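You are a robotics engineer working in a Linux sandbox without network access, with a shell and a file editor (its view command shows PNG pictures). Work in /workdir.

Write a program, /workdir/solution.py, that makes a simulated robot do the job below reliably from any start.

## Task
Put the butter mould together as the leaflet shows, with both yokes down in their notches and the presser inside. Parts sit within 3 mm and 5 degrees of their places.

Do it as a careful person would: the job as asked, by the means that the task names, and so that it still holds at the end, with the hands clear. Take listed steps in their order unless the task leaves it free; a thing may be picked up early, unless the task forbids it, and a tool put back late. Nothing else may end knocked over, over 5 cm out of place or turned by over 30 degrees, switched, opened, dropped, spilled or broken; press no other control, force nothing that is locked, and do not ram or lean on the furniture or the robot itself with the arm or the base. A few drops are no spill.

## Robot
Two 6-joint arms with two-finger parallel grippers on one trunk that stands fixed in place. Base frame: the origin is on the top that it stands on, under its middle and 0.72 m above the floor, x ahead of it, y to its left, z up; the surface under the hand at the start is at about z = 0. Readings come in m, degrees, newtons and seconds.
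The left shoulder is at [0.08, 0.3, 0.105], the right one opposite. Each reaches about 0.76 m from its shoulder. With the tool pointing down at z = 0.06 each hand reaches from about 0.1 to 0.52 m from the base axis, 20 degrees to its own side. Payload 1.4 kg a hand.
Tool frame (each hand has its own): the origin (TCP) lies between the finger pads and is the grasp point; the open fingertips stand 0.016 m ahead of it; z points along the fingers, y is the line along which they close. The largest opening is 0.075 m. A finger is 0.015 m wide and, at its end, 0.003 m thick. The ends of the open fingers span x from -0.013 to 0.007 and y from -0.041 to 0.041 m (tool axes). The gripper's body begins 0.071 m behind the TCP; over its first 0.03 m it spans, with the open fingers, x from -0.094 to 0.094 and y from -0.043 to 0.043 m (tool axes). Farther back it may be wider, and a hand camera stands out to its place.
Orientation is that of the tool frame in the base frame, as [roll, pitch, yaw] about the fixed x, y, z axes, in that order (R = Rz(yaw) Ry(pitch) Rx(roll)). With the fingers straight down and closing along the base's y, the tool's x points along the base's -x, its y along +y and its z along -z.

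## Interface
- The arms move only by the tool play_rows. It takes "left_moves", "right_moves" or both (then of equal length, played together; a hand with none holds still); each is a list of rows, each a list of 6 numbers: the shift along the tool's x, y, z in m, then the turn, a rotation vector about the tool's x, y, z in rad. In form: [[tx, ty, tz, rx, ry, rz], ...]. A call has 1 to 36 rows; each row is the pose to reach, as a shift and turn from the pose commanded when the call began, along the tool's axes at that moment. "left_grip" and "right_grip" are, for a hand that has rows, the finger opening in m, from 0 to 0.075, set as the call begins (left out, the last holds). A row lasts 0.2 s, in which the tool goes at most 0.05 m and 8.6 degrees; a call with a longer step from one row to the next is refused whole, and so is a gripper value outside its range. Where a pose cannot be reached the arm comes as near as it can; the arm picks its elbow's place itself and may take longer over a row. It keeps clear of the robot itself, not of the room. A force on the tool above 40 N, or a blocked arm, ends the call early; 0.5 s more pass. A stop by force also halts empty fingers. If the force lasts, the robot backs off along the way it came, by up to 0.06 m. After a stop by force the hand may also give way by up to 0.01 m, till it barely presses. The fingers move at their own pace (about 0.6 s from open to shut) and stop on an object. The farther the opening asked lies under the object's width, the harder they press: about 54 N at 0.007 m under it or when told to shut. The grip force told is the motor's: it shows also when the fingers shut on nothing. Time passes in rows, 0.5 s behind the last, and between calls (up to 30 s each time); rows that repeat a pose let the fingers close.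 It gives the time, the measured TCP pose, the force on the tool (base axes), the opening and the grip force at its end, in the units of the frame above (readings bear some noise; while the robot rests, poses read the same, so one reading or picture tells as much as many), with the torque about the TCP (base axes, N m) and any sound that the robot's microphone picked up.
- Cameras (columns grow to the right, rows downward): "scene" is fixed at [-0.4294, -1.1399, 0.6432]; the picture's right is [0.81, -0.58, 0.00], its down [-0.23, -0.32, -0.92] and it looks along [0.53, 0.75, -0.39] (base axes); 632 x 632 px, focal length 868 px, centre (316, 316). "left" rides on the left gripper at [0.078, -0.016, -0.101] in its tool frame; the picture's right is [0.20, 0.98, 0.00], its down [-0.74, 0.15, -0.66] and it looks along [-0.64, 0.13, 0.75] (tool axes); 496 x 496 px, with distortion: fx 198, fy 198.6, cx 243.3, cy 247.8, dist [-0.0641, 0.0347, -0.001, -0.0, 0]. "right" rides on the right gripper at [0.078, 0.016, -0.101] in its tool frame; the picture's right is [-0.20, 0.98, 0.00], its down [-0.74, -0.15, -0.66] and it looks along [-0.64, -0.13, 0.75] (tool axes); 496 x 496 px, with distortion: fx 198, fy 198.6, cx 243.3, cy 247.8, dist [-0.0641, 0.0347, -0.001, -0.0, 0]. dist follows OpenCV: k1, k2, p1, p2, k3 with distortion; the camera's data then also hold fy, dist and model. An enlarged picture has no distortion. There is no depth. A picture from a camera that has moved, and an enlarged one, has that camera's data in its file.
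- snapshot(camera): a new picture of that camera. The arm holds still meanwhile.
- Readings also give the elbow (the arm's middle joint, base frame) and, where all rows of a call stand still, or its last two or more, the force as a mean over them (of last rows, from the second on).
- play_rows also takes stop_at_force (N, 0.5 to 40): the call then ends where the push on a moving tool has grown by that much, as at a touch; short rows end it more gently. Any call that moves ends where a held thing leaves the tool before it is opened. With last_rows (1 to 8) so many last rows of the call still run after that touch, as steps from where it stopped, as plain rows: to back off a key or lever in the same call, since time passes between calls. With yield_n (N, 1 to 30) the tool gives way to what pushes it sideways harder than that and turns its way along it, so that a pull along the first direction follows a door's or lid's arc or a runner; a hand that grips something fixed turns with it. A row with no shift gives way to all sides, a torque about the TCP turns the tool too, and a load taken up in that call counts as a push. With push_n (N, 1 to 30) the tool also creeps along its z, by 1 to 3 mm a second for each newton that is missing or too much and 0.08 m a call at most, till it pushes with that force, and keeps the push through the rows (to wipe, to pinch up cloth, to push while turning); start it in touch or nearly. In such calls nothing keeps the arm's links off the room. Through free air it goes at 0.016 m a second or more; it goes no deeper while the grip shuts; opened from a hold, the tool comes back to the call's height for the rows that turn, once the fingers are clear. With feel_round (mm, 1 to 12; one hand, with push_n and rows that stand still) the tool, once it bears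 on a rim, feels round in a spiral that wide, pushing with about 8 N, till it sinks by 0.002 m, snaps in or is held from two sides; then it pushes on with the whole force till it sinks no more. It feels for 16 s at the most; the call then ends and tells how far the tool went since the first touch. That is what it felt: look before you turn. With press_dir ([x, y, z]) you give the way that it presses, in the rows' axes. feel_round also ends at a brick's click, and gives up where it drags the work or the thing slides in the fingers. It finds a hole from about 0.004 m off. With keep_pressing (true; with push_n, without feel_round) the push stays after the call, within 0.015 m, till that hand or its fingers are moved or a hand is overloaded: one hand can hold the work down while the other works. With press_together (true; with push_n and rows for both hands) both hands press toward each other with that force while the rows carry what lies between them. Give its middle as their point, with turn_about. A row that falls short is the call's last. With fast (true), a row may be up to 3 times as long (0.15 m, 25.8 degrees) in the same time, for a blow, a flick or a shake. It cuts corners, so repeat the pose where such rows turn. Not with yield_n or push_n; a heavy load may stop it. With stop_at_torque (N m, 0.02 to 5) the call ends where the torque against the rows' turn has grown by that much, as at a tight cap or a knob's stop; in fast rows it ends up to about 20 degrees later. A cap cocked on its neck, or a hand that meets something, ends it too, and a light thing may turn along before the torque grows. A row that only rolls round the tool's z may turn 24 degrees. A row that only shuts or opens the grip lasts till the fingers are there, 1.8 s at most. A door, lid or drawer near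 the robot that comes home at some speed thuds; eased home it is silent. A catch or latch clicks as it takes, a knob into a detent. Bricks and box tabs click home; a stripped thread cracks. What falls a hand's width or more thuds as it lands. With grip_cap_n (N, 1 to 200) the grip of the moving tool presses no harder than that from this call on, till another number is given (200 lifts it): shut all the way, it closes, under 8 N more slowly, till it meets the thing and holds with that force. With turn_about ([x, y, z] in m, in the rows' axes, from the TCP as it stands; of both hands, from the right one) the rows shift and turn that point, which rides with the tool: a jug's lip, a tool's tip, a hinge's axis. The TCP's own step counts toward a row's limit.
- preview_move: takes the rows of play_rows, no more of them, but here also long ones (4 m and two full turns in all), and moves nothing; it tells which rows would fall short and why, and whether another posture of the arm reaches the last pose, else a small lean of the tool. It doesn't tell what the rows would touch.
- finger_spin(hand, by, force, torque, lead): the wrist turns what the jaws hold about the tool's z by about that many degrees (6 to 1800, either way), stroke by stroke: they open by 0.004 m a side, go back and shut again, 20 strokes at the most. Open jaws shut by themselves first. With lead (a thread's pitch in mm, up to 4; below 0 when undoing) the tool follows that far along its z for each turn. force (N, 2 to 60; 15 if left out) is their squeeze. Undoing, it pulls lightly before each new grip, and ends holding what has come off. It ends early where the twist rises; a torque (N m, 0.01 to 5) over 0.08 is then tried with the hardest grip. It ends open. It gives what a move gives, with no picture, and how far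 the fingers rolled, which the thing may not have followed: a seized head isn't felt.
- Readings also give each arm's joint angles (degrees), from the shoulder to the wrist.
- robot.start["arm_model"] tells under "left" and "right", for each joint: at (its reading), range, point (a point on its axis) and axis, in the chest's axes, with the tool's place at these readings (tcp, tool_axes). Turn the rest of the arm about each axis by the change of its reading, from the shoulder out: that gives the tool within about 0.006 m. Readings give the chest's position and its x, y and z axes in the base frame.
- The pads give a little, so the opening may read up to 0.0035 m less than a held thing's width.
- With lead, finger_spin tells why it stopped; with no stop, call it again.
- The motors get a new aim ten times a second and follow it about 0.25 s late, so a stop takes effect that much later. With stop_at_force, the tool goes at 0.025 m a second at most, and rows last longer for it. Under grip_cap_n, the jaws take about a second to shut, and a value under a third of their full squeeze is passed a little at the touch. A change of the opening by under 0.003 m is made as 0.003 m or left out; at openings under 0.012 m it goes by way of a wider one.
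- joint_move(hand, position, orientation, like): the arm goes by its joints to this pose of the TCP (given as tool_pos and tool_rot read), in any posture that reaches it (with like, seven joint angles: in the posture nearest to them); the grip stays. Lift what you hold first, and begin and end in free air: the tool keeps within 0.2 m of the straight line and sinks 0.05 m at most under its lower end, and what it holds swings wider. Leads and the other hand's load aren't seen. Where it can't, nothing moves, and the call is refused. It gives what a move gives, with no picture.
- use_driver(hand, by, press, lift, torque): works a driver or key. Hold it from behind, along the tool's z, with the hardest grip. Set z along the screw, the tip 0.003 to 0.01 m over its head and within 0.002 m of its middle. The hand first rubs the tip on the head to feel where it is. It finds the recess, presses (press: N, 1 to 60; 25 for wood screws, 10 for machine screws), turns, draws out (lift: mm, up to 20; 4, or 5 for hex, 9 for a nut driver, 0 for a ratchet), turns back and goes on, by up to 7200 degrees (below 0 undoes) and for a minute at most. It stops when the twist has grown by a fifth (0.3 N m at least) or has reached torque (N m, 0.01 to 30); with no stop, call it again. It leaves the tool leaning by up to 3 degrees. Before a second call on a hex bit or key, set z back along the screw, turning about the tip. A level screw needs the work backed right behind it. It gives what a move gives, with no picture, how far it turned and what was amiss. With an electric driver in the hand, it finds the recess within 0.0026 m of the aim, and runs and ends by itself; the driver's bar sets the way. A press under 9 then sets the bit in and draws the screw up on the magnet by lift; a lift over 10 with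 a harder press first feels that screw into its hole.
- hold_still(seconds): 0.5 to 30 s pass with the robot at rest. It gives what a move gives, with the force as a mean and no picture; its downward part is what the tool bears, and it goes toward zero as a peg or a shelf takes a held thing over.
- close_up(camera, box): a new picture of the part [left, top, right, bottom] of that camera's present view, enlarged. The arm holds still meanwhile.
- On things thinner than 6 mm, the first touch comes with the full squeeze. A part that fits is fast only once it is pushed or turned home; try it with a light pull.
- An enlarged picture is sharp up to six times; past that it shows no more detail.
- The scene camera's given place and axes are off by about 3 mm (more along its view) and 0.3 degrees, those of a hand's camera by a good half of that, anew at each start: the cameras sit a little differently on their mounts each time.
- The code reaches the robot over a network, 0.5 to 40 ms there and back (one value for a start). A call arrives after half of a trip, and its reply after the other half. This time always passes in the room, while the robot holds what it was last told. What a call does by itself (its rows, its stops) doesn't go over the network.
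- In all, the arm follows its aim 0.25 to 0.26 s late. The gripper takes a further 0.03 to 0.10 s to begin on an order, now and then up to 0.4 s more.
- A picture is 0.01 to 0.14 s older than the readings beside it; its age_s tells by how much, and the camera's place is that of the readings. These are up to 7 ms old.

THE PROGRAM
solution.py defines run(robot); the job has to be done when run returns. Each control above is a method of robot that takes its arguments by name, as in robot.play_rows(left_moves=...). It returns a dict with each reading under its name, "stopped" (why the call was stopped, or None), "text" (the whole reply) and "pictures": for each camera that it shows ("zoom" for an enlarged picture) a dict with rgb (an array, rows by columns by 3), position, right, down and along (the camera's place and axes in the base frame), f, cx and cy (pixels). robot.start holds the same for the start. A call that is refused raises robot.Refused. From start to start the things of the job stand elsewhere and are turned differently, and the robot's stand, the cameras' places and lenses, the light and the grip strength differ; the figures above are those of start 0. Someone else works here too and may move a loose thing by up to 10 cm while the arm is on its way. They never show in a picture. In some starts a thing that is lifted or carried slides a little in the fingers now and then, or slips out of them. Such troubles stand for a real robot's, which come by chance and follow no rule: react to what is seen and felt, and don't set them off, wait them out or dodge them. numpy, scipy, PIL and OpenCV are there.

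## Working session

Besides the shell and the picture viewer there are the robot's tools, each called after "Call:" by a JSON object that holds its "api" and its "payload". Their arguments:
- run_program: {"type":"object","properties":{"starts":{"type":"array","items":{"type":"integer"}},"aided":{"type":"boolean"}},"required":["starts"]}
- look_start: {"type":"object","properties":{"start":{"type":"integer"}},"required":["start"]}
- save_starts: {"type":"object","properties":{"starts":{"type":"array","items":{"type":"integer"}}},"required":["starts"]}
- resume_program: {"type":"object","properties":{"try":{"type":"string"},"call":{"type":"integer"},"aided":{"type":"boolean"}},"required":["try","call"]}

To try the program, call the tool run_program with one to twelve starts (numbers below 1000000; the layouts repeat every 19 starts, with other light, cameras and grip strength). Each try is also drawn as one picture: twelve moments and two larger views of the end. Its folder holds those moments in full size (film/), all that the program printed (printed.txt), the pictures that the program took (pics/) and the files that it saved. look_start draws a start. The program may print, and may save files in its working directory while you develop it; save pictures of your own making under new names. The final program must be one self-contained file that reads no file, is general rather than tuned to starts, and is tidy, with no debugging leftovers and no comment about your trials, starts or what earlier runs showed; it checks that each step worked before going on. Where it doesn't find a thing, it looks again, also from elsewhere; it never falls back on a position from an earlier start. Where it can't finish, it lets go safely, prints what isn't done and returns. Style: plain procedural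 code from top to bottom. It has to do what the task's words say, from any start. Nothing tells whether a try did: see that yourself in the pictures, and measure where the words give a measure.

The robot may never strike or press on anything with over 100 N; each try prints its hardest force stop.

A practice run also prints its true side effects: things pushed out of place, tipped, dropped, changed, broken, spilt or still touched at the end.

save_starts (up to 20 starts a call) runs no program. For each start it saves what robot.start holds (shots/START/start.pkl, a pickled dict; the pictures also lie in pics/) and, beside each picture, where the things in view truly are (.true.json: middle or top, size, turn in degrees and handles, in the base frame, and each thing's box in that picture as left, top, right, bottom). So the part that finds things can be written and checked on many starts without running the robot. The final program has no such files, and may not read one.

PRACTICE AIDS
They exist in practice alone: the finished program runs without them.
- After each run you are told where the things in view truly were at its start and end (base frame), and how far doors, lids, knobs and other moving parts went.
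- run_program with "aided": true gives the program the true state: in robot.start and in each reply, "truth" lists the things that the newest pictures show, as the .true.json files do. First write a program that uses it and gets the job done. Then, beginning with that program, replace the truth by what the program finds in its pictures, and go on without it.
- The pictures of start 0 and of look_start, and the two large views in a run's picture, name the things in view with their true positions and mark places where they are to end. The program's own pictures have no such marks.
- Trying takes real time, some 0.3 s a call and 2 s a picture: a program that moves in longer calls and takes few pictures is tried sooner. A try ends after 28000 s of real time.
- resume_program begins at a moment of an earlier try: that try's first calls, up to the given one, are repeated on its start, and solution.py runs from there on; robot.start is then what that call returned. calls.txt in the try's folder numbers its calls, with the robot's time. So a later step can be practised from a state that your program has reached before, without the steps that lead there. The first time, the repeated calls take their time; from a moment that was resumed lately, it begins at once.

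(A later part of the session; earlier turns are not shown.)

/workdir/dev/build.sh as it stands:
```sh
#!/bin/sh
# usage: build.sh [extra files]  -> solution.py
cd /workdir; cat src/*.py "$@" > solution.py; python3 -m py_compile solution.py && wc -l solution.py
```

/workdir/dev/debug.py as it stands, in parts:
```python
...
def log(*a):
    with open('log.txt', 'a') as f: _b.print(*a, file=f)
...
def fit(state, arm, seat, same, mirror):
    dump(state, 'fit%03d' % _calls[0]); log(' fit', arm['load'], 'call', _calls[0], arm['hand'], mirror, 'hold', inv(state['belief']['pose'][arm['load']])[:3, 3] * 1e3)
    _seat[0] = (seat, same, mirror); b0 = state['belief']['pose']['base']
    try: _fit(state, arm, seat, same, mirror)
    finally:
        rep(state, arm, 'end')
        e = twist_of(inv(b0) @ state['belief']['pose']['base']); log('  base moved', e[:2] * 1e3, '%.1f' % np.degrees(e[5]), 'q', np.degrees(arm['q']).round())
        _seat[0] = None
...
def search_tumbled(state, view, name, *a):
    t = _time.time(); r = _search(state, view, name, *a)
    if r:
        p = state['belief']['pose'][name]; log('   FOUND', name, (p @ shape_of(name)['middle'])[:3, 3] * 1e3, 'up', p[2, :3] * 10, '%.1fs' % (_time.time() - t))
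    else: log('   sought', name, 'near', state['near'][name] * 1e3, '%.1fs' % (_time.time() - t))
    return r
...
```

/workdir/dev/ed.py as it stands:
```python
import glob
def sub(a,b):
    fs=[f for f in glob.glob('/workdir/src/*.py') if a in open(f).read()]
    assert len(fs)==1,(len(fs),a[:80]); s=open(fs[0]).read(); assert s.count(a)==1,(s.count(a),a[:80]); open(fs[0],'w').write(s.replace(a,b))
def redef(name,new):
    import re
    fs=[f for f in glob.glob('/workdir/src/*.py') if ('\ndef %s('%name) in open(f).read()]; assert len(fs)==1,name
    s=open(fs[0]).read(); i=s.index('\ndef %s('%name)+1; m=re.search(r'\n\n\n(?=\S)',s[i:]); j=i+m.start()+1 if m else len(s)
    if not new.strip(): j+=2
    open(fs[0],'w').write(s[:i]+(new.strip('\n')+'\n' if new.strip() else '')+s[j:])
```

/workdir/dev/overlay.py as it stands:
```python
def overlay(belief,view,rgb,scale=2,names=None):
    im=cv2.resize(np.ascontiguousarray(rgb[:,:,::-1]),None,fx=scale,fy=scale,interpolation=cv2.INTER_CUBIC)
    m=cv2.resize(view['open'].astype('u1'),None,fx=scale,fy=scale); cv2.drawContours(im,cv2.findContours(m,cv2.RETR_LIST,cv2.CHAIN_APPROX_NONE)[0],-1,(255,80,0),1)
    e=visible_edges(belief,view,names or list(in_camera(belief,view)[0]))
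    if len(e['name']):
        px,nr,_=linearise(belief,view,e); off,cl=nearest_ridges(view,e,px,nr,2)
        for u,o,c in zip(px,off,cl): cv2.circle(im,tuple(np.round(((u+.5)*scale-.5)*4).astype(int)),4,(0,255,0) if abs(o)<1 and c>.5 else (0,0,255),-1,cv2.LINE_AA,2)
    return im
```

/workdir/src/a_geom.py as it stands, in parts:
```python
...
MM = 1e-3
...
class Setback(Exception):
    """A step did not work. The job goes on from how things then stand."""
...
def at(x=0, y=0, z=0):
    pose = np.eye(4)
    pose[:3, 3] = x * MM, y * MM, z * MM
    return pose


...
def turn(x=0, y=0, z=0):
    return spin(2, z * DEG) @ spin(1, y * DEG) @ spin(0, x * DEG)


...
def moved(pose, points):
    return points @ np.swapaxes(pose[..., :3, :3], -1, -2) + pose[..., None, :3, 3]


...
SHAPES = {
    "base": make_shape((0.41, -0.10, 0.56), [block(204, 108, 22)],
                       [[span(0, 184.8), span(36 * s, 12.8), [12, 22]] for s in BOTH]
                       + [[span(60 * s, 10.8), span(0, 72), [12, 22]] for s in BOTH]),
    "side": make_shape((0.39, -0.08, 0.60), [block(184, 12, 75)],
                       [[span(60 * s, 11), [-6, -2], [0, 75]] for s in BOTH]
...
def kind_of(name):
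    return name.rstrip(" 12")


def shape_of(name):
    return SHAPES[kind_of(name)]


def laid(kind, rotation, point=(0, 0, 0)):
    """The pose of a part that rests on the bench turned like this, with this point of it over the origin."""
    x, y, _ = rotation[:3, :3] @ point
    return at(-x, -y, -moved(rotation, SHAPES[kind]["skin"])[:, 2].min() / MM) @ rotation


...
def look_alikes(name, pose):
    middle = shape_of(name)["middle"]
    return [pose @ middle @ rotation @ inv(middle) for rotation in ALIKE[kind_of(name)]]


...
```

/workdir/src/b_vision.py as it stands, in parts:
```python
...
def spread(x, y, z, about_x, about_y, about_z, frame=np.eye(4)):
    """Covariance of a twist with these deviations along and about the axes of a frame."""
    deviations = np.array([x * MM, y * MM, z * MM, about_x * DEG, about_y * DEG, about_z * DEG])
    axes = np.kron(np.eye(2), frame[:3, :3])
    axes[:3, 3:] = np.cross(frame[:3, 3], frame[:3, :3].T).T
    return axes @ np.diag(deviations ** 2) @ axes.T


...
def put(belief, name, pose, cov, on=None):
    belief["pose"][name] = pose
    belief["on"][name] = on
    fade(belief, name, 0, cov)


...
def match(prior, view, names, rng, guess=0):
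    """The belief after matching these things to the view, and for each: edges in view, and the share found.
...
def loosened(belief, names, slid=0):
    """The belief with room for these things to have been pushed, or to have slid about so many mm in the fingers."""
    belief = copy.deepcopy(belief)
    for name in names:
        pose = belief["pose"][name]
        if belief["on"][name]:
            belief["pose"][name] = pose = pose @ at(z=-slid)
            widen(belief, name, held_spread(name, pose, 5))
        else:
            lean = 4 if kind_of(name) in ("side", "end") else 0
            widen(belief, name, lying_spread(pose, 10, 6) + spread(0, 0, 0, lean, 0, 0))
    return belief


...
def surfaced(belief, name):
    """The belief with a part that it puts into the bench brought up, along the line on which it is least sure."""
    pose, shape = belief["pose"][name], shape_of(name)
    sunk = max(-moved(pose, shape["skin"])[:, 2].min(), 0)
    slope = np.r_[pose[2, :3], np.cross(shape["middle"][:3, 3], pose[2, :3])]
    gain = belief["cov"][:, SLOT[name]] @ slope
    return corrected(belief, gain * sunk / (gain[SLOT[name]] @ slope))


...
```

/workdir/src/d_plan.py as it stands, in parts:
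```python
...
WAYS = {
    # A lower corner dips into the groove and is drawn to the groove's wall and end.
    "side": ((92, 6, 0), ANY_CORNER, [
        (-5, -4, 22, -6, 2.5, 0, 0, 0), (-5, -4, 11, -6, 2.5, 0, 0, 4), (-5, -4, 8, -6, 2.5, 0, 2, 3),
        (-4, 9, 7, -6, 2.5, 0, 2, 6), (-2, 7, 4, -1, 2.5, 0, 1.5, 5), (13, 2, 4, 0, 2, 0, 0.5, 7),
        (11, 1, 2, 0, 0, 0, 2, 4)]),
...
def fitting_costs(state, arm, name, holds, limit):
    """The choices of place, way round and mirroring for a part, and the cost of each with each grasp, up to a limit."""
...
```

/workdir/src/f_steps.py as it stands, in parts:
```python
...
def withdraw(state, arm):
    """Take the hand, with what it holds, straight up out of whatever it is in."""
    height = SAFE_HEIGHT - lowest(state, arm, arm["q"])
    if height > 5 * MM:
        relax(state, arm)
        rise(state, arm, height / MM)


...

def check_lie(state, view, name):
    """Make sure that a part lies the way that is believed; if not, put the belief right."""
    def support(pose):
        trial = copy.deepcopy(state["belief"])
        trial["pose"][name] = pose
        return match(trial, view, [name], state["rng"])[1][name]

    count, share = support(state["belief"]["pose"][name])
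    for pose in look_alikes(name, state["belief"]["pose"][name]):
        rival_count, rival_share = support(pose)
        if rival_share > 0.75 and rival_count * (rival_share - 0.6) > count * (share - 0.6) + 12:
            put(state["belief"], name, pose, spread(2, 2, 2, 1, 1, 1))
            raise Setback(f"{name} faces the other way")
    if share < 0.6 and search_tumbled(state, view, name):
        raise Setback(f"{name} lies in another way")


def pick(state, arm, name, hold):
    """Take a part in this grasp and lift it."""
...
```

View /workdir/dev/a.png

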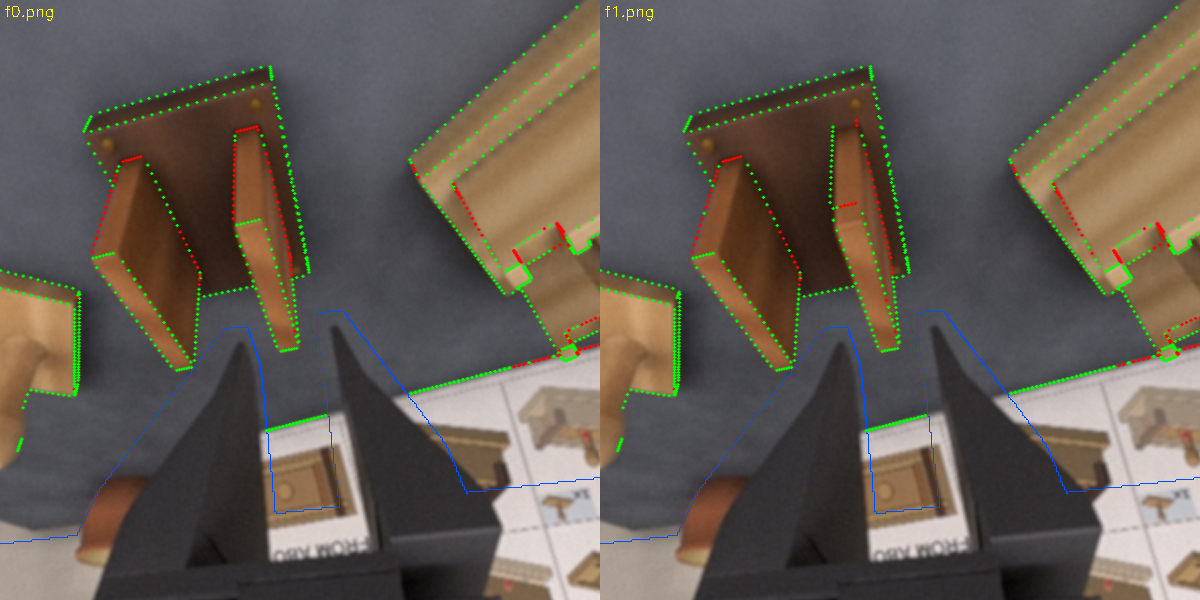

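```bash
cd /workdir; cat > /tmp/e8.py <<'E'
import sys; sys.path.insert(0,'/workdir/dev')
from ed import *
redef('check_lie','''def check_lie(state, view, name):
    """Make sure that a part lies the way that is believed; if not, put the belief right."""
    def support(pose):
        trial = copy.deepcopy(state["belief"])
        trial["pose"][name] = pose
        return match(trial, view, [name], state["rng"])[1][name]

    believed = state["belief"]["pose"][name]
    count, share = support(believed)
    for pose in look_alikes(name, believed):
        rests = abs(bottom_of(name, pose) - bottom_of(name, believed)) < 3 * MM
        rival_count, rival_share = support(pose)
        if rests and rival_share > 0.75 and rival_count * (rival_share - 0.6) > count * (share - 0.6) + 12:
            put(state["belief"], name, pose, spread(2, 2, 2, 1, 1, 1))
            raise Setback(f"{name} faces the other way")
    if share < 0.6 and search_tumbled(state, view, name):
        raise Setback(f"{name} lies in another way")
''')
sub('''def laid(kind, rotation, point=(0, 0, 0)):''','''def bottom_of(name, pose):
    """The height of a thing's lowest point."""
    return moved(pose, shape_of(name)["skin"])[..., 2].min(-1)


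def laid(kind, rotation, point=(0, 0, 0)):''')
sub('''-moved(rotation, SHAPES[kind]["skin"])[:, 2].min() / MM''','''-bottom_of(kind, rotation) / MM''')
sub('''    pose, shape = belief["pose"][name], shape_of(name)
    sunk = max(-moved(pose, shape["skin"])[:, 2].min(), 0)
    slope = np.r_[pose[2, :3], np.cross(shape["middle"][:3, 3], pose[2, :3])]
''','''    pose = belief["pose"][name]
    sunk = max(-bottom_of(name, pose), 0)
    slope = np.r_[pose[2, :3], np.cross(shape_of(name)["middle"][:3, 3], pose[2, :3])]
''')
E
python3 /tmp/e8.py
cat > dev/x_yoketest.py <<'E'


# ===== yoke way trials (practice only) =====
_VARIANTS = eval(open('/workdir/dev/yokeways').read())
_deliver = deliver
def deliver(state, arm):
    global way_of
    name = arm['load']
    if kind_of(name) != 'yoke': return _deliver(state, arm)
    choices, costs = fitting_costs(state, arm, name, inv(state["belief"]["pose"][name])[None], 15)
    order = [i for i in np.argsort(costs[:, 0]) if np.isfinite(costs[i, 0])][:2]
    if not order: return _deliver(state, arm)
    w0 = way_of; rng = np.random.default_rng(int(abs(arm['q'][0]) * 1e4))
    point, mirrors, _ = WAYS['yoke']
    for k in range(_VARIANTS['n']):
        e = rng.normal(size=4) * [0.7, 1.5, 2, 0.7]; err = at(*e[:3]) @ turn(z=e[3])
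        for key, steps in _VARIANTS['ways'].items():
            if not arm['load']: break
            WAYS['yoke'] = (point, mirrors, steps)
            way_of = lambda kind, mirror, every=False: (lambda p, f: (err @ p, f))(*w0(kind, mirror, every))
            b0 = state['belief']['pose']['base']
            try: fit(state, arm, *choices[order[k % len(order)]]); res = 'ok'
            except Setback as s: res = str(s)
            log('TRIAL', key, e.round(1), 'base %.1f' % (norm((b0 - state['belief']['pose']['base'])[:2, 3]) * 1e3), res)
            withdraw(state, arm)
    way_of = w0
    raise SystemExit
_work = work
def work(state):
    try: return _work(state)
    except SystemExit: return True
E
cat > dev/yokeways <<'E'
{'n': 8, 'ways': {
 'old': [(6, -6, 43, 0, 11, 0, 0, 0), (6, -6, 22, 0, 11, 0, 0, 6), (-2.5, -6, 22, 0, 11, 0, 0, 4), (-1.5, -6, 18, 0, 0, 0, 0, 5), (0, -6, 8, -6, 0, 0, 2, 6), (0, 10, 6, -6, 0, 0, 2, 10)],
 'wag': [(6, -6, 43, 0, 11, 0, 0, 0), (6, -6, 22, 0, 11, 0, 0, 6), (-2.5, -6, 22, 0, 11, 0, 0, 4), (-1.5, -6, 18, 0, 0, 0, 0, 5), (0, -7, 7, -6, 0, 0, 3, 6), (0, 8, 4, -6, 0, 0, 3, 10),
         (0, 9, 3, -5, 0, 2, 4, 4), (0, 6, 3, -4, 0, -2, 4, 6), (0, 4, 2, -2, 0, 0, 4, 4)],
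}}
E
dev/build.sh dev/debug.py dev/x_yoketest.py
```

```text
2291 solution.py
```

Call:
{"api": "run_program", "payload": {"starts": [1004,1007,1001,52], "aided": true}}

```text
start 1004: the program ran to its end; ended at 720 s after 410 calls; force stops 0; side effects: bm yoke1 is still touched; picture: runs/035_start1004/film.png
truly, at the start (base frame, m): carved mould base middle [0.254, -0.126, 0.011], turned 70.0 degrees; mould side middle [0.345, 0.168, 0.046], turned 0.0 degrees; mould end middle [0.325, -0.284, 0.046], turned -90.0 degrees; mould yoke middle [0.287, 0.232, 0.019], turned 41.0 degrees; mould side middle [0.345, 0.112, 0.046], turned 0.0 degrees; mould end middle [0.325, -0.336, 0.046], turned -90.0 degrees; mould yoke middle [0.438, 0.356, 0.019], turned -101.0 degrees; butter presser middle [0.184, -0.429, 0.05], turned -102.0 degrees; leaflet middle [0.559, -0.221, 0.133], turned -72.0 degrees; cream crock middle [0.685, 0.4, 0.075], turned -90.0 degrees; butter crock middle [0.695, -0.56, 0.045], turned -90.0 degrees
truly, at the end (base frame, m): carved mould base middle [0.249, -0.121, 0.011], turned 69.0 degrees; mould side middle [0.215, -0.109, 0.05], turned 69.0 degrees; mould end middle [0.227, -0.177, 0.05], turned -110.0 degrees; mould yoke middle [0.287, 0.232, 0.019], turned 41.0 degrees; mould side middle [0.283, -0.133, 0.05], turned -111.0 degrees; mould end middle [0.27, -0.065, 0.05], turned -110.0 degrees; mould yoke middle [0.276, -0.047, 0.122], turned -110.0 degrees; butter presser middle [0.184, -0.429, 0.05], turned -102.0 degrees; leaflet middle [0.559, -0.221, 0.133], turned -72.0 degrees
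[410] The mould is put together.

start 1007: the program ran to its end; ended at 770 s after 410 calls; force stops 0; side effects: bm yoke0 is still touched; picture: runs/035_start1007/film.png
truly, at the start (base frame, m): carved mould base middle [0.352, -0.102, 0.011], turned 51.0 degrees; mould side middle [0.295, 0.118, 0.046], turned 0.0 degrees; mould end middle [0.275, -0.334, 0.046], turned -90.0 degrees; mould yoke middle [0.455, 0.16, 0.019], turned -36.0 degrees; mould side middle [0.295, 0.062, 0.046], turned 0.0 degrees; mould end middle [0.275, -0.386, 0.046], turned -90.0 degrees; mould yoke middle [0.257, 0.264, 0.019], turned 98.0 degrees; butter presser middle [0.248, -0.505, 0.05], turned 112.0 degrees; leaflet middle [0.608, -0.203, 0.133], turned -96.0 degrees; cream crock middle [0.635, 0.35, 0.075], turned -90.0 degrees; butter crock middle [0.645, -0.61, 0.045], turned -90.0 degrees
truly, at the end (base frame, m): carved mould base middle [0.354, -0.098, 0.011], turned 50.0 degrees; mould side middle [0.382, -0.12, 0.05], turned -129.0 degrees; mould end middle [0.393, -0.051, 0.05], turned -130.0 degrees; mould yoke middle [0.404, -0.036, 0.124], turned -130.0 degrees; mould side middle [0.327, -0.074, 0.05], turned 50.0 degrees; mould end middle [0.316, -0.143, 0.05], turned -130.0 degrees; mould yoke middle [0.257, 0.264, 0.019], turned 98.0 degrees; butter presser middle [0.248, -0.505, 0.05], turned 112.0 degrees; leaflet middle [0.608, -0.203, 0.133], turned -96.0 degrees
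[47] Setback: side 2 did not go home
[410] The mould is put together.

start 1001: the program ran to its end; ended at 764 s after 382 calls; force stops 0; side effects: bm yoke1 is still touched; picture: runs/035_start1001/film.png
truly, at the start (base frame, m): carved mould base middle [0.317, 0.002, 0.011], turned 126.0 degrees; mould side middle [0.345, 0.268, 0.046], turned 0.0 degrees; mould end middle [0.325, -0.184, 0.046], turned -90.0 degrees; mould yoke middle [0.408, 0.413, 0.019], turned 63.0 degrees; mould side middle [0.345, 0.212, 0.046], turned 0.0 degrees; mould end middle [0.325, -0.236, 0.046], turned -90.0 degrees; mould yoke middle [0.247, 0.159, 0.019], turned 77.0 degrees; butter presser middle [0.389, -0.37, 0.05], turned -35.0 degrees; leaflet middle [0.652, -0.102, 0.133], turned -79.0 degrees; butter crock middle [0.695, -0.46, 0.045], turned -90.0 degrees; cream crock middle [0.685, 0.5, 0.075], turned -90.0 degrees
truly, at the end (base frame, m): carved mould base middle [0.315, 0.005, 0.011], turned 123.0 degrees; mould side middle [0.346, 0.024, 0.05], turned -57.0 degrees; mould end middle [0.348, -0.045, 0.05], turned -57.0 degrees; mould yoke middle [0.408, 0.413, 0.019], turned 63.0 degrees; mould side middle [0.285, -0.015, 0.05], turned 123.0 degrees; mould end middle [0.283, 0.055, 0.05], turned -57.0 degrees; mould yoke middle [0.273, 0.07, 0.122], turned 123.0 degrees; butter presser middle [0.389, -0.37, 0.05], turned -35.0 degrees; leaflet middle [0.652, -0.102, 0.133], turned -79.0 degrees
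[382] The mould is put together.

start 52: the program ran to its end; ended at 651 s after 348 calls; force stops 0; side effects: bm yoke1 is still touched; picture: runs/035_start52/film.png
truly, at the start (base frame, m): carved mould base middle [0.27, -0.248, 0.011], turned -62.0 degrees; mould side middle [0.295, 0.018, 0.046], turned 0.0 degrees; mould end middle [0.275, -0.434, 0.046], turned -90.0 degrees; mould yoke middle [0.464, -0.013, 0.019], turned 41.0 degrees; mould side middle [0.295, -0.038, 0.046], turned 0.0 degrees; mould end middle [0.275, -0.486, 0.046], turned -90.0 degrees; mould yoke middle [0.24, 0.162, 0.019], turned -2.0 degrees; butter presser middle [0.286, -0.626, 0.05], turned 40.0 degrees; leaflet middle [0.576, -0.383, 0.133], turned -90.0 degrees; cream crock middle [0.635, 0.25, 0.075], turned -90.0 degrees
truly, at the end (base frame, m): carved mould base middle [0.271, -0.247, 0.011], turned -63.0 degrees; mould side middle [0.239, -0.263, 0.05], turned 117.0 degrees; mould end middle [0.245, -0.193, 0.05], turned -63.0 degrees; mould yoke middle [0.464, -0.013, 0.019], turned 41.0 degrees; mould side middle [0.303, -0.231, 0.05], turned -63.0 degrees; mould end middle [0.299, -0.3, 0.05], turned -63.0 degrees; mould yoke middle [0.309, -0.316, 0.124], turned -63.0 degrees; butter presser middle [0.286, -0.626, 0.05], turned 40.0 degrees; leaflet middle [0.576, -0.383, 0.133], turned -90.0 degrees
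[348] The mould is put together.
```

```bash
cd /workdir; grep -h TRIAL runs/035_*/log.txt; cat dev/yokeways; ls runs | tail -20
```

```text
TRIAL old [-0.2  1.4 -3.7 -0.1] base 0.1 ok
TRIAL wag [-0.2  1.4 -3.7 -0.1] base 0.3 ok
TRIAL old [-0.6  2.1 -0.7 -0.5] base 1.2 ok
TRIAL wag [-0.6  2.1 -0.7 -0.5] base 0.2 ok
TRIAL old [ 0.2  0.5 -1.  -0.9] base 0.3 ok
TRIAL wag [ 0.2  0.5 -1.  -0.9] base 0.8 ok
TRIAL old [ 0.8 -2.7 -1.4  0.1] base 0.1 ok
TRIAL wag [ 0.8 -2.7 -1.4  0.1] base 0.2 ok
TRIAL old [-0.5  2.6  0.3  0.3] base 0.3 ok
TRIAL wag [-0.5  2.6  0.3  0.3] base 0.1 ok
TRIAL old [ 1.   0.5  1.1 -0.4] base 0.1 ok
TRIAL wag [ 1.   0.5  1.1 -0.4] base 0.0 ok
TRIAL old [-1.3 -0.1  4.1  1.3] base 0.3 yoke 2 did not go home
TRIAL wag [-1.3 -0.1  4.1  1.3] base 0.1 ok
TRIAL old [ 0.3  0.4 -0.5 -0.3] base 0.3 ok
TRIAL wag [ 0.3  0.4 -0.5 -0.3] base 0.2 ok
TRIAL old [-0.  -0.5 -1.1  0.7] base 0.4 ok
TRIAL wag [-0.  -0.5 -1.1  0.7] base 0.4 ok
TRIAL old [ 0.5 -0.2  0.4 -1.2] base 0.2 ok
TRIAL wag [ 0.5 -0.2  0.4 -1.2] base 0.7 ok
TRIAL old [-0.   1.2 -1.9  0.1] base 0.1 ok
TRIAL wag [-0.   1.2 -1.9  0.1] base 0.1 ok
TRIAL old [ 0.6 -0.1 -0.3 -0.7] base 0.2 ok
TRIAL wag [ 0.6 -0.1 -0.3 -0.7] base 0.2 ok
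TRIAL old [ 0.2  1.2  1.2 -0.1] base 0.0 ok
TRIAL wag [ 0.2  1.2  1.2 -0.1] base 0.5 ok
TRIAL old [ 0.1 -4.3  2.3 -0.2] base 0.1 yoke 2 did not go home
TRIAL wag [ 0.1 -4.3  2.3 -0.2] base 0.1 ok
TRIAL old [-0.5  2.9 -0.1 -1.3] base 0.1 ok
TRIAL wag [-0.5  2.9 -0.1 -1.3] base 3.5 ok
TRIAL old [-0.1 -1.1 -0.6  0.7] base 0.2 ok
TRIAL wag [-0.1 -1.1 -0.6  0.7] base 0.5 ok
TRIAL old [ 0.1 -0.6 -1.8  0.1] base 0.3 ok
TRIAL wag [ 0.1 -0.6 -1.8  0.1] base 0.2 ok
TRIAL old [-0.2 -3.4 -0.5  0.9] base 0.1 ok
TRIAL wag [-0.2 -3.4 -0.5  0.9] base 0.1 ok
TRIAL old [0.5 0.7 4.7 0.8] base 0.2 ok
TRIAL wag [0.5 0.7 4.7 0.8] base 0.1 yoke 2 did not go home
TRIAL old [ 1.4  0.9 -0.6  0.1] base 0.5 ok
TRIAL wag [ 1.4  0.9 -0.6  0.1] base 0.3 ok
TRIAL old [-1.8  0.8 -0.2  0.1] base 0.1 ok
TRIAL wag [-1.8  0.8 -0.2  0.1] base 0.6 ok
TRIAL old [ 0.  -0.8 -3.2  0.3] base 0.1 ok
TRIAL wag [ 0.  -0.8 -3.2  0.3] base 0.3 ok
TRIAL old [-1.2  1.1 -1.5  0. ] base 0.7 ok
TRIAL wag [-1.2  1.1 -1.5  0. ] base 0.9 ok
TRIAL old [-1.  -1.   1.4 -0.2] base 0.1 ok
TRIAL wag [-1.  -1.   1.4 -0.2] base 0.2 ok
TRIAL old [ 0.2 -0.8  0.5 -0.6] base 0.2 ok
TRIAL wag [ 0.2 -0.8  0.5 -0.6] base 0.1 ok
TRIAL old [-0.8  0.5 -4.2  0.5] base 0.0 ok
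TRIAL wag [-0.8  0.5 -4.2  0.5] base 0.0 ok
TRIAL old [0.1 1.6 2.4 0.2] base 0.1 ok
TRIAL wag [0.1 1.6 2.4 0.2] base 0.3 ok
TRIAL old [ 1.5  1.9 -1.9 -0.6] base 0.1 ok
TRIAL wag [ 1.5  1.9 -1.9 -0.6] base 0.2 ok
TRIAL old [ 0.3 -0.  -5.5  0.3] base 0.3 ok
TRIAL wag [ 0.3 -0.  -5.5  0.3] base 0.1 ok
TRIAL old [-0.3 -0.3 -1.6  0.5] base 0.0 ok
TRIAL wag [-0.3 -0.3 -1.6  0.5] base 0.0 ok
TRIAL old [-0.8  2.2  1.8 -0. ] base 0.1 ok
TRIAL wag [-0.8  2.2  1.8 -0. ] base 0.1 ok
TRIAL old [-0.  -1.6 -3.4 -0.8] base 0.1 ok
TRIAL wag [-0.  -1.6 -3.4 -0.8] base 0.1 ok
{'n': 8, 'ways': {
 'old': [(6, -6, 43, 0, 11, 0, 0, 0), (6, -6, 22, 0, 11, 0, 0, 6), (-2.5, -6, 22, 0, 11, 0, 0, 4), (-1.5, -6, 18, 0, 0, 0, 0, 5), (0, -6, 8, -6, 0, 0, 2, 6), (0, 10, 6, -6, 0, 0, 2, 10)],
 'wag': [(6, -6, 43, 0, 11, 0, 0, 0), (6, -6, 22, 0, 11, 0, 0, 6), (-2.5, -6, 22, 0, 11, 0, 0, 4), (-1.5, -6, 18, 0, 0, 0, 0, 5), (0, -7, 7, -6, 0, 0, 3, 6), (0, 8, 4, -6, 0, 0, 3, 10),
         (0, 9, 3, -5, 0, 2, 4, 4), (0, 6, 3, -4, 0, -2, 4, 6), (0, 4, 2, -2, 0, 0, 4, 4)],
}}
032_start88
033_start1001
033_start1002
033_start1003
033_start1004
033_start1005
033_start1006
033_start1007
033_start1008
033_start1009
033_start1010
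033_start1011
033_start1012
034_start1001
034_start1004
034_start1007
035_start1001
035_start1004
035_start1007
035_start52
```

```bash
cd /workdir; cat src/d_plan.py; cat dev/x_yoketest.py
```

```text
# --------------------------------------------------------------- obstacles

CELL = 0.01
FAR_BENCH = np.arange(0.45, 0.85, CELL), np.arange(-0.85, 0.85, CELL)
CLUTTER_HEIGHT = 0.16
SAFE_HEIGHT = 0.105


def note_bench(state, view):
    """Note which cells of the bench's far part a view shows bare, and which covered by something unknown."""
    belief = state["belief"]
    pixels = project(view, moved(from_world(belief, view), corners([*FAR_BENCH, [0]])))
    known = cv2.dilate(explained(belief, view).astype(np.uint8), np.ones((9, 9), np.uint8)) > 0
    shown = lookup(view["open"] & ~known, pixels)
    bright, red = lookup(view["tones"], pixels).T
    bare = (np.abs(red) < 0.17) & (bright < 0.3)
    state["bare"] = state["bare"] | shown & bare
    state["covered"] = state["covered"] | shown & ~bare
    blocked = (state["covered"] & ~state["bare"]).reshape(len(FAR_BENCH[0]), -1).astype(np.uint8)
    blocked = cv2.morphologyEx(blocked, cv2.MORPH_OPEN, np.ones((3, 3), np.uint8))
    blocked[-1] = 1
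    state["free"] = distance_transform_edt(1 - blocked) * CELL


def obstacles(state, arm, but):
    """Boxes, as pose and half sizes, for the things and the robot's own posts."""
    posts = [(at(z=55), [55, 55, 60]), (TRUNK @ at(z=260), [35, 35, 280])]
    posts += [(other["foot"] @ at(z=150), [75, 75, 260]) for other in state["arms"].values() if other is not arm]
    boxes = [(pose, np.array(half) * MM) for pose, half in posts]
    for name, pose in standing(state["belief"]).items():
        if name not in but:
            for box in shape_of(name)["hull"]:
                boxes.append((pose @ at(*box.mean(1) / MM), np.ptp(box, axis=1) / 2 + 8 * MM * (name == "leaflet")))
    return boxes


def distances(state, boxes, points):
    """How far points are from the nearest box or unknown thing."""
    flat = points.reshape(-1, 3)
    cells = (flat[:, [1, 0]] - [FAR_BENCH[1][0], FAR_BENCH[0][0]]) / CELL
    aside = lookup(state["free"], cells) + (FAR_BENCH[0][0] - flat[:, 0]).clip(0) - 15 * MM
    nearest = np.hypot(aside.clip(0), (flat[:, 2] - CLUTTER_HEIGHT).clip(0))
    flat = flat.astype(np.float32).T
    for pose, half in boxes:
        local = inv(pose).astype(np.float32)
        beyond = np.abs(local[:3, :3] @ flat + local[:3, 3:]) - half[:, None].astype(np.float32)
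        nearest = np.minimum(nearest, norm(beyond.clip(0), axis=0) + beyond.max(0).clip(None, 0))
    return nearest.reshape(points.shape[:-1])


def clearance(state, arm, q, opening, load=None, but=()):
    """At each of these joint readings, the gap between the arm, with any points that it carries, and the room."""
    points, radii = arm_balls(arm, q + state["belief"]["offset"][arm["hand"]], opening)
    if load is not None:
        points = np.concatenate([points, moved(true_tool(state["belief"], arm, q), load)], -2)
        radii = np.r_[radii, np.zeros(len(load))]
    off_foot = norm(points[..., :2] - arm["foot"][:2, 3], axis=-1) - 0.07
    off_foot[..., :len(LINK_BALLS[0]) + len(LINK_BALLS[1])] = np.inf
    return (np.min([distances(state, obstacles(state, arm, but), points), points[..., 2], off_foot], 0) - radii).min(-1)


def load_points(state, arm):
    name = arm["load"]
    return moved(state["belief"]["pose"][name], shape_of(name)["skin"]) if name else None


# ------------------------------------------------------------------ travel

def lifted(arm, q):
    """Joint angles with the tool above its pose at q, nearer to the shoulder or not."""
    tool = tool_at(arm, q)
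    inward = (arm["foot"] - tool)[:2, 3]
    shifts = [at(*inward / norm(inward) * back, up)
              for up in (0, 30, 60, 100, 150) for back in (0, 40, 90) if up >= back / 2]
    options = joints_for(arm, np.array(shifts) @ tool).clip(JOINT_LOW + 2 * DEG, JOINT_HIGH - 2 * DEG)
    return [q, *options[np.isfinite(options).all(1)][1:]]


def lowest(state, arm, q):
    """The height of the lowest point of the hand and of what it holds."""
    points = FINGER if arm["load"] is None else np.vstack([FINGER, load_points(state, arm)])
    return moved(true_tool(state["belief"], arm, q), points)[..., 2].min()


def route(state, arm, goal, opening):
    """The joint angles through which the arm best gets to a goal: clear of everything, and high if it can."""
    load = load_points(state, arm)

    def gaps(a, b):
        line = np.vstack([a, stepped(arm, [a, b], 0.35)])
        return clearance(state, arm, line, opening, load)

    def leads_out(end, via):
        line = gaps(end, via)
        return line.min() > min(line[0] - 2 * MM, 15 * MM)

    def best_of(paths):
        best, best_worth = None, 0
        for path in paths:
            legs = list(zip(path[:-1], path[1:]))
            too_low = 0.1 * max(SAFE_HEIGHT - min(lowest(state, arm, np.linspace(a, b, 5)) for a, b in legs), 0)
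            if min(clearance(state, arm, np.array(path), opening, load).min(), 35 * MM) - too_low > best_worth:
                gap = min(35 * MM, *(gaps(a, b).min() for a, b in legs))
                if gap > 6 * MM and gap - too_low > best_worth:
                    best, best_worth = [*path, goal], gap - too_low
        return best

    def around(q):
        return (q + state["rng"].normal(size=6) * 15 * DEG).clip(JOINT_LOW, JOINT_HIGH)

    def ways_out(end):
        vias = [via for via in lifted(arm, end) if leads_out(end, via)]
        if clearance(state, arm, np.array(vias), opening, load).max() < 15 * MM:
            vias += [via for via in map(around, [vias[-1], end] * 60) if leads_out(end, via)][:12]
        return vias

    pairs = sorted(itertools.product(ways_out(arm["q"]), ways_out(goal)),
                   key=lambda pair: norm(pair[0] - arm["q"]) + norm(pair[1] - goal))
    detours = ((a, around((a + b) / 2), b) for a, b in itertools.islice(itertools.cycle(pairs), 300))
    path = best_of(pairs) or best_of(detours)
    if not path:
        raise Setback(f"the {arm['hand']} arm has no clear way")
    return path


# ------------------------------------------------------------------ grasps
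# For each of a part's axes along which the fingers can close: its thickness there,
# and the opening that they come and go with. A side that lies flat is too wide for
# them, and is taken by the horn beside a notch.

JAWS = {"side": {0: (6.5, 14.5), 1: (12, 30)}, "end": {0: (66.8, 75), 1: (10, 28)},
        "yoke": {1: (14, 30), 2: (16, 32)}, "presser": {0: (28, 44), 1: (28, 44)}}
RISE = {"side": 60, "end": 60, "yoke": 40, "presser": 52}
# How a fallen part lies, with what is to come up pointing along x, and the point over which the fingertips end.
FALLEN = {"side": [(turn(y=90) @ turn(z=90), (88.75 * s, 0, 75.7)) for s in BOTH],
          "end": [(turn(y=90) @ turn(z=90), (0, 0, z)) for z in (52, 34)],
          "yoke": [(turn(x=a), (x, 0, 30)) for a in (90, -90) for x in (18, -10)] + [(turn(x=180), (20, 0, 0))],
          "presser": [(turn(y=102) @ turn(z=90), (0, 0, 81)), (turn(y=118.5), (0, 0, 81))]}


def jaws(kind, hold):
    return np.multiply(JAWS[kind][np.abs(hold[:3, 1]).argmax()], MM)


def grasps(kind):
    """Poses of the tool in a part's frame that keep the rest of the hand off it, and what each costs."""
    spins = range(0, 360, 20) if kind == "presser" else (0, 180)
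    pinches = list(itertools.product({"side": (0, -25, 25), "end": (0, -7, 7)}.get(kind, [0]), range(-40, 41, 8)))
    if kind == "end":
        pinches += [(16 * way, tilt * way) for way in BOTH for tilt in (45, 55, 70, 90)]
    poses, costs = [], []
    for about, (shift, tilt) in itertools.product(spins, pinches):
        tip = 16 * np.cos(tilt * DEG) + 4 * abs(np.sin(tilt * DEG))
        height = {"side": 52, "end": 54, "yoke": 28 + tip, "presser": 75}[kind]
        poses.append(at(shift, 0, height) @ turn(y=180 + tilt, z=about))
        costs.append(0.5 * (shift != 0))
    tilts = (0, 12, 24, 31, 38) if kind == "side" else (-30, -15, 0, 12, 24, 31, 38)
    on_fallen = itertools.product(FALLEN[kind], (0, 180), (0, 180), tilts, (2, 4.5))
    for (rotation, point), way, about, tilt, gap in on_fallen:
        # The back of a finger slopes, and needs room where it comes down upright beside an edge.
        tips = at(3 * (about > 0 and tilt == 0), 0, gap + 8 * abs(np.sin(tilt * DEG))) @ turn(y=180 + tilt)
        poses.append(turn(z=way) @ inv(laid(kind, rotation, point)) @ tips @ turn(z=about) @ at(1, 0, -16))
        costs.append(gap)
    poses, hull, balls = np.array(poses), SHAPES[kind]["hull"], LINK_BALLS[3]
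    beyond = np.abs(moved(poses, balls[:, :3])[:, :, None] - hull.mean(2)) - np.ptp(hull, axis=2) / 2
    clear = (norm(beyond.clip(0), axis=3).min(2) - balls[:, 3]).min(1) > 8 * MM
    return poses[clear], np.array(costs)[clear]


def slant_costs(stance, holds, limit=75):
    """What the hand's slant costs in each of these grasps on a part that stands like this on the bench."""
    tools, balls = stance @ holds, LINK_BALLS[3]
    slant = np.arccos(-tools[:, 2, 2].clip(-1, 1)) / DEG
    bottom = (moved(tools, balls[:, :3])[..., 2] - balls[:, 3]).min(1)
    return np.where((slant < limit) & (bottom > 5 * MM), (slant / 35) ** 2, np.inf)


def reach_cost(state, arm, tools):
    """For paths of tool poses: their joint readings and a cost that grows toward the limits of reach."""
    q = motor_joints(state["belief"], arm, tools)
    spare = np.nan_to_num(np.minimum(q - JOINT_LOW, JOINT_HIGH - q), nan=-1).min((-1, -2)) / DEG
    stretch = np.nan_to_num((55 - q[..., 2].min(-1) / DEG).clip(0) / 15)
    return q, np.where(spare > 0.7, 3 / spare.clip(1) + 2 * (3 - spare).clip(0) + stretch ** 2, np.inf)


def path_cost(state, arm, tools, openings, but=()):
    """The cost of reach and of narrow gaps for paths of tool poses; infinite where one cannot be taken."""
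    q, cost = reach_cost(state, arm, tools)
    for i in np.flatnonzero(np.isfinite(cost)):
        gap = clearance(state, arm, q[i], np.resize(openings, len(q))[i], but=but).min() / MM
        cost[i] += 4 / max(gap, 1.5) + 4 * max(1.5 - gap, 0) if gap > -3 else np.inf
    return cost


def approach(kind, poses):
    """Paths that come down on these poses, or lead off them, at right angles to their y."""
    up = [0, 0, 1] - poses[..., :3, 1] * poses[..., 2, 1, None]
    paths = np.repeat(poses[..., None, :, :], 4, -3)
    paths[..., :3, 3] += RISE[kind] * MM * np.c_[[1, 0.66, 0.33, 0]] * up[..., None, :]
    return paths


def taking_cost(state, arm, name, pose, holds):
    """For each grasp, the cost of coming down on a part at this pose."""
    kind, tools = kind_of(name), pose @ holds
    cost = np.where(tools[:, 2, 2] < -0.3, 0, np.inf)
    usable = np.isfinite(cost)
    if usable.any():
        openings = [jaws(kind, hold)[1] for hold in holds[usable]]
        cost[usable] = path_cost(state, arm, approach(kind, tools[usable]), openings, [name])
    return cost


# -------------------------------------------------------------- ways to fit
# The fits are closer than the arm is exact. So each part comes in askew and
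# off to one side, and is then drawn against what it has to lie along. A way has
# a point of the part, the mirrorings that it allows, and that point's steps
# from its place: x, y, z, turns about x, y, z, newtons pressed down, and rows.

EITHER_END = [(1, 1), (-1, 1)]
ANY_CORNER = list(itertools.product(BOTH, BOTH))
WAYS = {
    # A lower corner dips into the groove and is drawn to the groove's wall and end.
    "side": ((92, 6, 0), ANY_CORNER, [
        (-5, -4, 22, -6, 2.5, 0, 0, 0), (-5, -4, 11, -6, 2.5, 0, 0, 4), (-5, -4, 8, -6, 2.5, 0, 2, 3),
        (-4, 9, 7, -6, 2.5, 0, 2, 6), (-2, 7, 4, -1, 2.5, 0, 1.5, 5), (13, 2, 4, 0, 2, 0, 0.5, 7),
        (11, 1, 2, 0, 0, 0, 2, 4)]),
    # One edge enters its housing askew and is the hinge for the other; the sides give way and close on it.
    "end": ((33.4, -5, 0), EITHER_END, [
        (-4, 5, 88, 0, 0, 45, 0, 0), (-4, 5, 63, 0, 0, 45, 0, 6), (1.5, 5, 63, 0, 0, 45, 0, 3),
        (1.5, 2.5, 63, 0, 0, 30, 0, 4), (1.5, -0.5, 63, 0, 0, 20, 0, 3), (1.5, -3, 63, 0, 0, 3, 0, 6),
        (0, -3, 61, 0, 0, 2, 0, 3), (0, -2, 58, 0, 0, -3, 0, 7), (0, 0, 54, 0, 0, 0, 0, 4)]),
    # One leg hooks behind a side, the other follows, and the bar slides along the sides into the notches.
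    "yoke": ((42.5, 0, 0), EITHER_END, [
        (6, -6, 43, 0, 11, 0, 0, 0), (6, -6, 22, 0, 11, 0, 0, 6), (-2.5, -6, 22, 0, 11, 0, 0, 4),
        (-1.5, -6, 18, 0, 0, 0, 0, 5), (0, -6, 8, -6, 0, 0, 2, 6), (0, 10, 6, -6, 0, 0, 2, 10)]),
    # A corner dips into the mould and is drawn into the mould's corner.
    "presser": ((54, 29, 0), ANY_CORNER, [
        (-6, -6, 80, -9, 5, 0, 0, 0), (-6, -6, 61, -9, 5, 0, 1, 6), (3, 3, 60, -9, 5, 0, 1, 4),
        (2, 2, 54, 0, 0, 0, 1, 6), (0, 0, 44, 0, 0, 0, 0, 3)]),
}


def way_of(kind, mirror, every_row=False):
    """The poses of a part in the frame of its place along its mirrored way, and the forces that press it down."""
    point, _, steps = WAYS[kind]
    sx, sy = mirror
    point = at(*np.multiply(point, (sx, sy, 1)))
    steps = np.array(steps) * (sx, sy, 1, sy, sx, sx * sy, 1, 1)
    if every_row:
        steps = np.vstack([np.linspace(a, b, int(b[7]) + 1)[1:] for a, b in zip(steps[:-1], steps[1:])])
    return np.array([point @ at(*step[:3]) @ turn(*step[3:6]) @ inv(point) for step in steps]), steps[:, 6]


def seated(state, kind):
    return [name for name, on in state["belief"]["on"].items() if on == "base" and kind_of(name) == kind]


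def free_seats(state, kind):
    """The places in the base's frame that are still empty for this kind."""
    taken = [state["belief"]["pose"][name] for name in seated(state, kind)]
    return [seat for seat in SEATS[kind] if all(norm((seat - pose)[:2, 3]) > 0.02 for pose in taken)]


def fitting_costs(state, arm, name, holds, limit):
    """The choices of place, way round and mirroring for a part, and the cost of each with each grasp, up to a limit."""
    kind, base = kind_of(name), state["belief"]["pose"]["base"]
    choices = list(itertools.product(free_seats(state, kind), SAME[kind], WAYS[kind][1]))
    beside = [name] + (["end 1", "end 2"] if kind == "yoke" else [])
    costs = np.tile(slant_costs(at(z=50), holds, 50), (len(choices), 1))
    usable = np.isfinite(costs[0])
    for cost, (seat, same, mirror) in zip(costs, choices if usable.any() else ()):
        poses = np.concatenate([base @ seat @ way_of(kind, mirror)[0], approach(kind, base @ seat)]) @ same
        cost[usable] += path_cost(state, arm, poses @ holds[usable, None], (JAWS[kind][1][0] + 4) * MM, beside)
    return choices, np.where(costs < limit + state["setbacks"], costs, np.inf)


def resting_spots(state, arm, name, stance):
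    """Poses on the bench, with room around them, at which a part can wait like this for a new grasp."""
    spots = corners([np.arange(140, 520, 20), np.arange(-520, 521, 26), np.arange(0, 360, 20)])
    poses = np.array([at(x, y) for x, y, _ in spots]) @ spin(2, spots[:, 2] * DEG)
    x, y, _ = moved(stance, shape_of(name)["skin"]).T
    outline = corners([np.linspace(x.min(), x.max(), 6), np.linspace(y.min(), y.max(), 3), [0.015]])
    return poses[distances(state, obstacles(state, arm, [name]), moved(poses, outline)).min(1) > 30 * MM] @ stance


def spot_for(state, name, spots, down, up):
    """The cost, the grasp's index and the spot with which a part is best set down and taken anew.

    down and up list the grasps for these two steps, each as its cost, arm, pose and index.
    """
    def cheapest(options):
        options = sorted(options, key=lambda option: option[0])[:14]
        table = np.array([cost + reach_cost(state, arm, approach(kind_of(name), spots @ hold)[:, [0, -1]])[1]
                          for cost, arm, hold, _ in options])
        return table.min(0), [options[i] for i in table.argmin(0)]

    (down_cost, down), (up_cost, up) = cheapest(down), cheapest(up)
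    total = down_cost + up_cost + norm((spots - state["belief"]["pose"]["base"])[:, :2, 3], axis=1)
    total += state["setbacks"] * state["rng"].random(len(spots))
    best = np.inf, None, None
    for i in np.argsort(total)[:150]:
        if total[i] < best[0]:
            cost = sum(cost + taking_cost(state, arm, name, spots[i], hold[None])[0]
                       for cost, arm, hold, _ in (down[i], up[i]))
            best = min(best, (cost, down[i][3], spots[i]), key=lambda option: option[0])
    return best


def best_spot(state, arm, name, holds, costs, onward):
    """Where to set down a part held in one of these grasps: upright, or else so that it can be got upright.

    onward gives for each hand the cost of fitting with each of the kind's grasps. Gives cost, grasp's index and pose.
    """
    usual, own = grasps(kind_of(name))
    best = np.inf, None, None
    for level, stances in enumerate(STANCES[kind_of(name)]):
        for stance in stances:
            down = [(cost + 10 * level, arm, holds[i], i)
                    for i, cost in enumerate(costs + slant_costs(stance, holds)) if np.isfinite(cost)]
            up = [(cost, state["arms"][hand], usual[i], i) for hand in onward
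                  for i, cost in enumerate(onward[hand] + slant_costs(stance, usual)) if np.isfinite(cost)]
            spots = resting_spots(state, arm, name, stance) if down and up else []
            if len(spots):
                best = min(best, spot_for(state, name, spots, down, up), key=lambda option: option[0])
        if best[0] < 10 * (level + 1) + np.min(costs):
            break
        onward = dict.fromkeys(HANDS, own + np.min([slant_costs(stance, usual) for stance in stances], 0))
    return best


def onward_costs(state, name):
    """For each hand, the cost of fitting a part with each of its kind's grasps."""
    holds, costs = grasps(kind_of(name))
    return {hand: costs + fitting_costs(state, arm, name, holds, 11)[1].min(0) for hand, arm in state["arms"].items()}


def choose_grasp(state, names):
    """The arm, part and grasp to go on with, if any: to fit the part at once, or else to stand it nearer."""
    belief, kind = state["belief"], kind_of(names[0])
    holds, own = grasps(kind)
    onward = {name: onward_costs(state, name) for name in names}
    # An end is the same upside down.
    flips = [np.eye(4), at(z=75) @ turn(x=180)] if kind == "end" else [np.eye(4)]
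    taking, options = {}, []
    for name, hand, flip in itertools.product(names, HANDS, range(len(flips))):
        cost = taking_cost(state, state["arms"][hand], name, belief["pose"][name] @ flips[flip], holds)
        taking[name, hand, flip] = cost + [state["tried"].count((name, hand, index)) for index in range(len(holds))]
        cost = taking[name, hand, flip] + onward[name][hand]
        options.append((cost.min(), name, hand, flip, cost.argmin()))
    if min(options)[0] > 6:
        for (name, hand, flip), cost in taking.items():
            cost, index, _ = best_spot(state, state["arms"][hand], name, holds, cost + own, onward[name])
            options.append((cost + 3, name, hand, flip, index or 0))
    cost, name, hand, flip, index = min(options)
    if not np.isfinite(cost):
        return None
    if flip:
        put(belief, name, belief["pose"][name] @ flips[flip], spread(3, 3, 3, 3, 3, 3, SHAPES[kind]["middle"]))
    state["tried"].append((name, hand, index))
    return state["arms"][hand], name, holds[index]


# The fingertips' path in a push: how far past the part's rear, and how high.
PUSH = [(-20, 70), (-20, 35), (-20, 0), (5, 0), (30, 0), (55, 0), (45, 70)]


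def choose_push(state, name):
    """The arm and the path of its shut fingers that best push a part into the open, and within easy reach."""
    rng = state["rng"]
    points = moved(state["belief"]["pose"][name], shape_of(name)["faces"][0])
    best = np.inf, None, None
    for arm, point in itertools.product(state["arms"].values(), rng.choice(points, 600)):
        frame = at(*point[:2] / MM, max(point[2] / MM - 6, 3)) @ spin(2, rng.uniform(0, 2 * np.pi))
        along, aside, _ = moved(inv(frame), points).T / MM
        rear = along[np.abs(aside) < 12].min()
        hand = turn(z=rng.uniform(0, 360)) @ turn(y=180 + rng.normal() * 25) @ at(z=-16)
        tools = frame @ [at(rear + x, 0, z) for x, z in PUSH] @ hand
        shifted = points[::4] + np.multiply.outer([0, 12, 30, 55], frame[:3, 0])[:, None] * MM
        room = distances(state, obstacles(state, arm, [name]), shifted).min(1) / MM
        if room.min() > min(room[0] - 1, 10):
            off_reach = abs(norm((shifted[-1].mean(0) - arm["foot"][:3, 3])[:2]) / MM - 300)
            cost = abs(aside.mean()) / 10 + off_reach / 40 - min(room[-1], 50) / 8
            if cost < best[0]:
                cost += path_cost(state, arm, tools[None, :3], 0)[0]
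                cost += path_cost(state, arm, tools[None, 3:], 0, [name])[0]
                best = min(best, (cost, arm, tools), key=lambda option: option[0])
    return best[1:]


# ===== yoke way trials (practice only) =====
_VARIANTS = eval(open('/workdir/dev/yokeways').read())
_deliver = deliver
def deliver(state, arm):
    global way_of
    name = arm['load']
    if kind_of(name) != 'yoke': return _deliver(state, arm)
    choices, costs = fitting_costs(state, arm, name, inv(state["belief"]["pose"][name])[None], 15)
    order = [i for i in np.argsort(costs[:, 0]) if np.isfinite(costs[i, 0])][:2]
    if not order: return _deliver(state, arm)
    w0 = way_of; rng = np.random.default_rng(int(abs(arm['q'][0]) * 1e4))
    point, mirrors, _ = WAYS['yoke']
    for k in range(_VARIANTS['n']):
        e = rng.normal(size=4) * [0.7, 1.5, 2, 0.7]; err = at(*e[:3]) @ turn(z=e[3])
        for key, steps in _VARIANTS['ways'].items():
            if not arm['load']: break
            WAYS['yoke'] = (point, mirrors, steps)
            way_of = lambda kind, mirror, every=False: (lambda p, f: (err @ p, f))(*w0(kind, mirror, every))
            b0 = state['belief']['pose']['base']
            try: fit(state, arm, *choices[order[k % len(order)]]); res = 'ok'
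            except Setback as s: res = str(s)
            log('TRIAL', key, e.round(1), 'base %.1f' % (norm((b0 - state['belief']['pose']['base'])[:2, 3]) * 1e3), res)
            withdraw(state, arm)
    way_of = w0
    raise SystemExit
_work = work
def work(state):
    try: return _work(state)
    except SystemExit: return True
```

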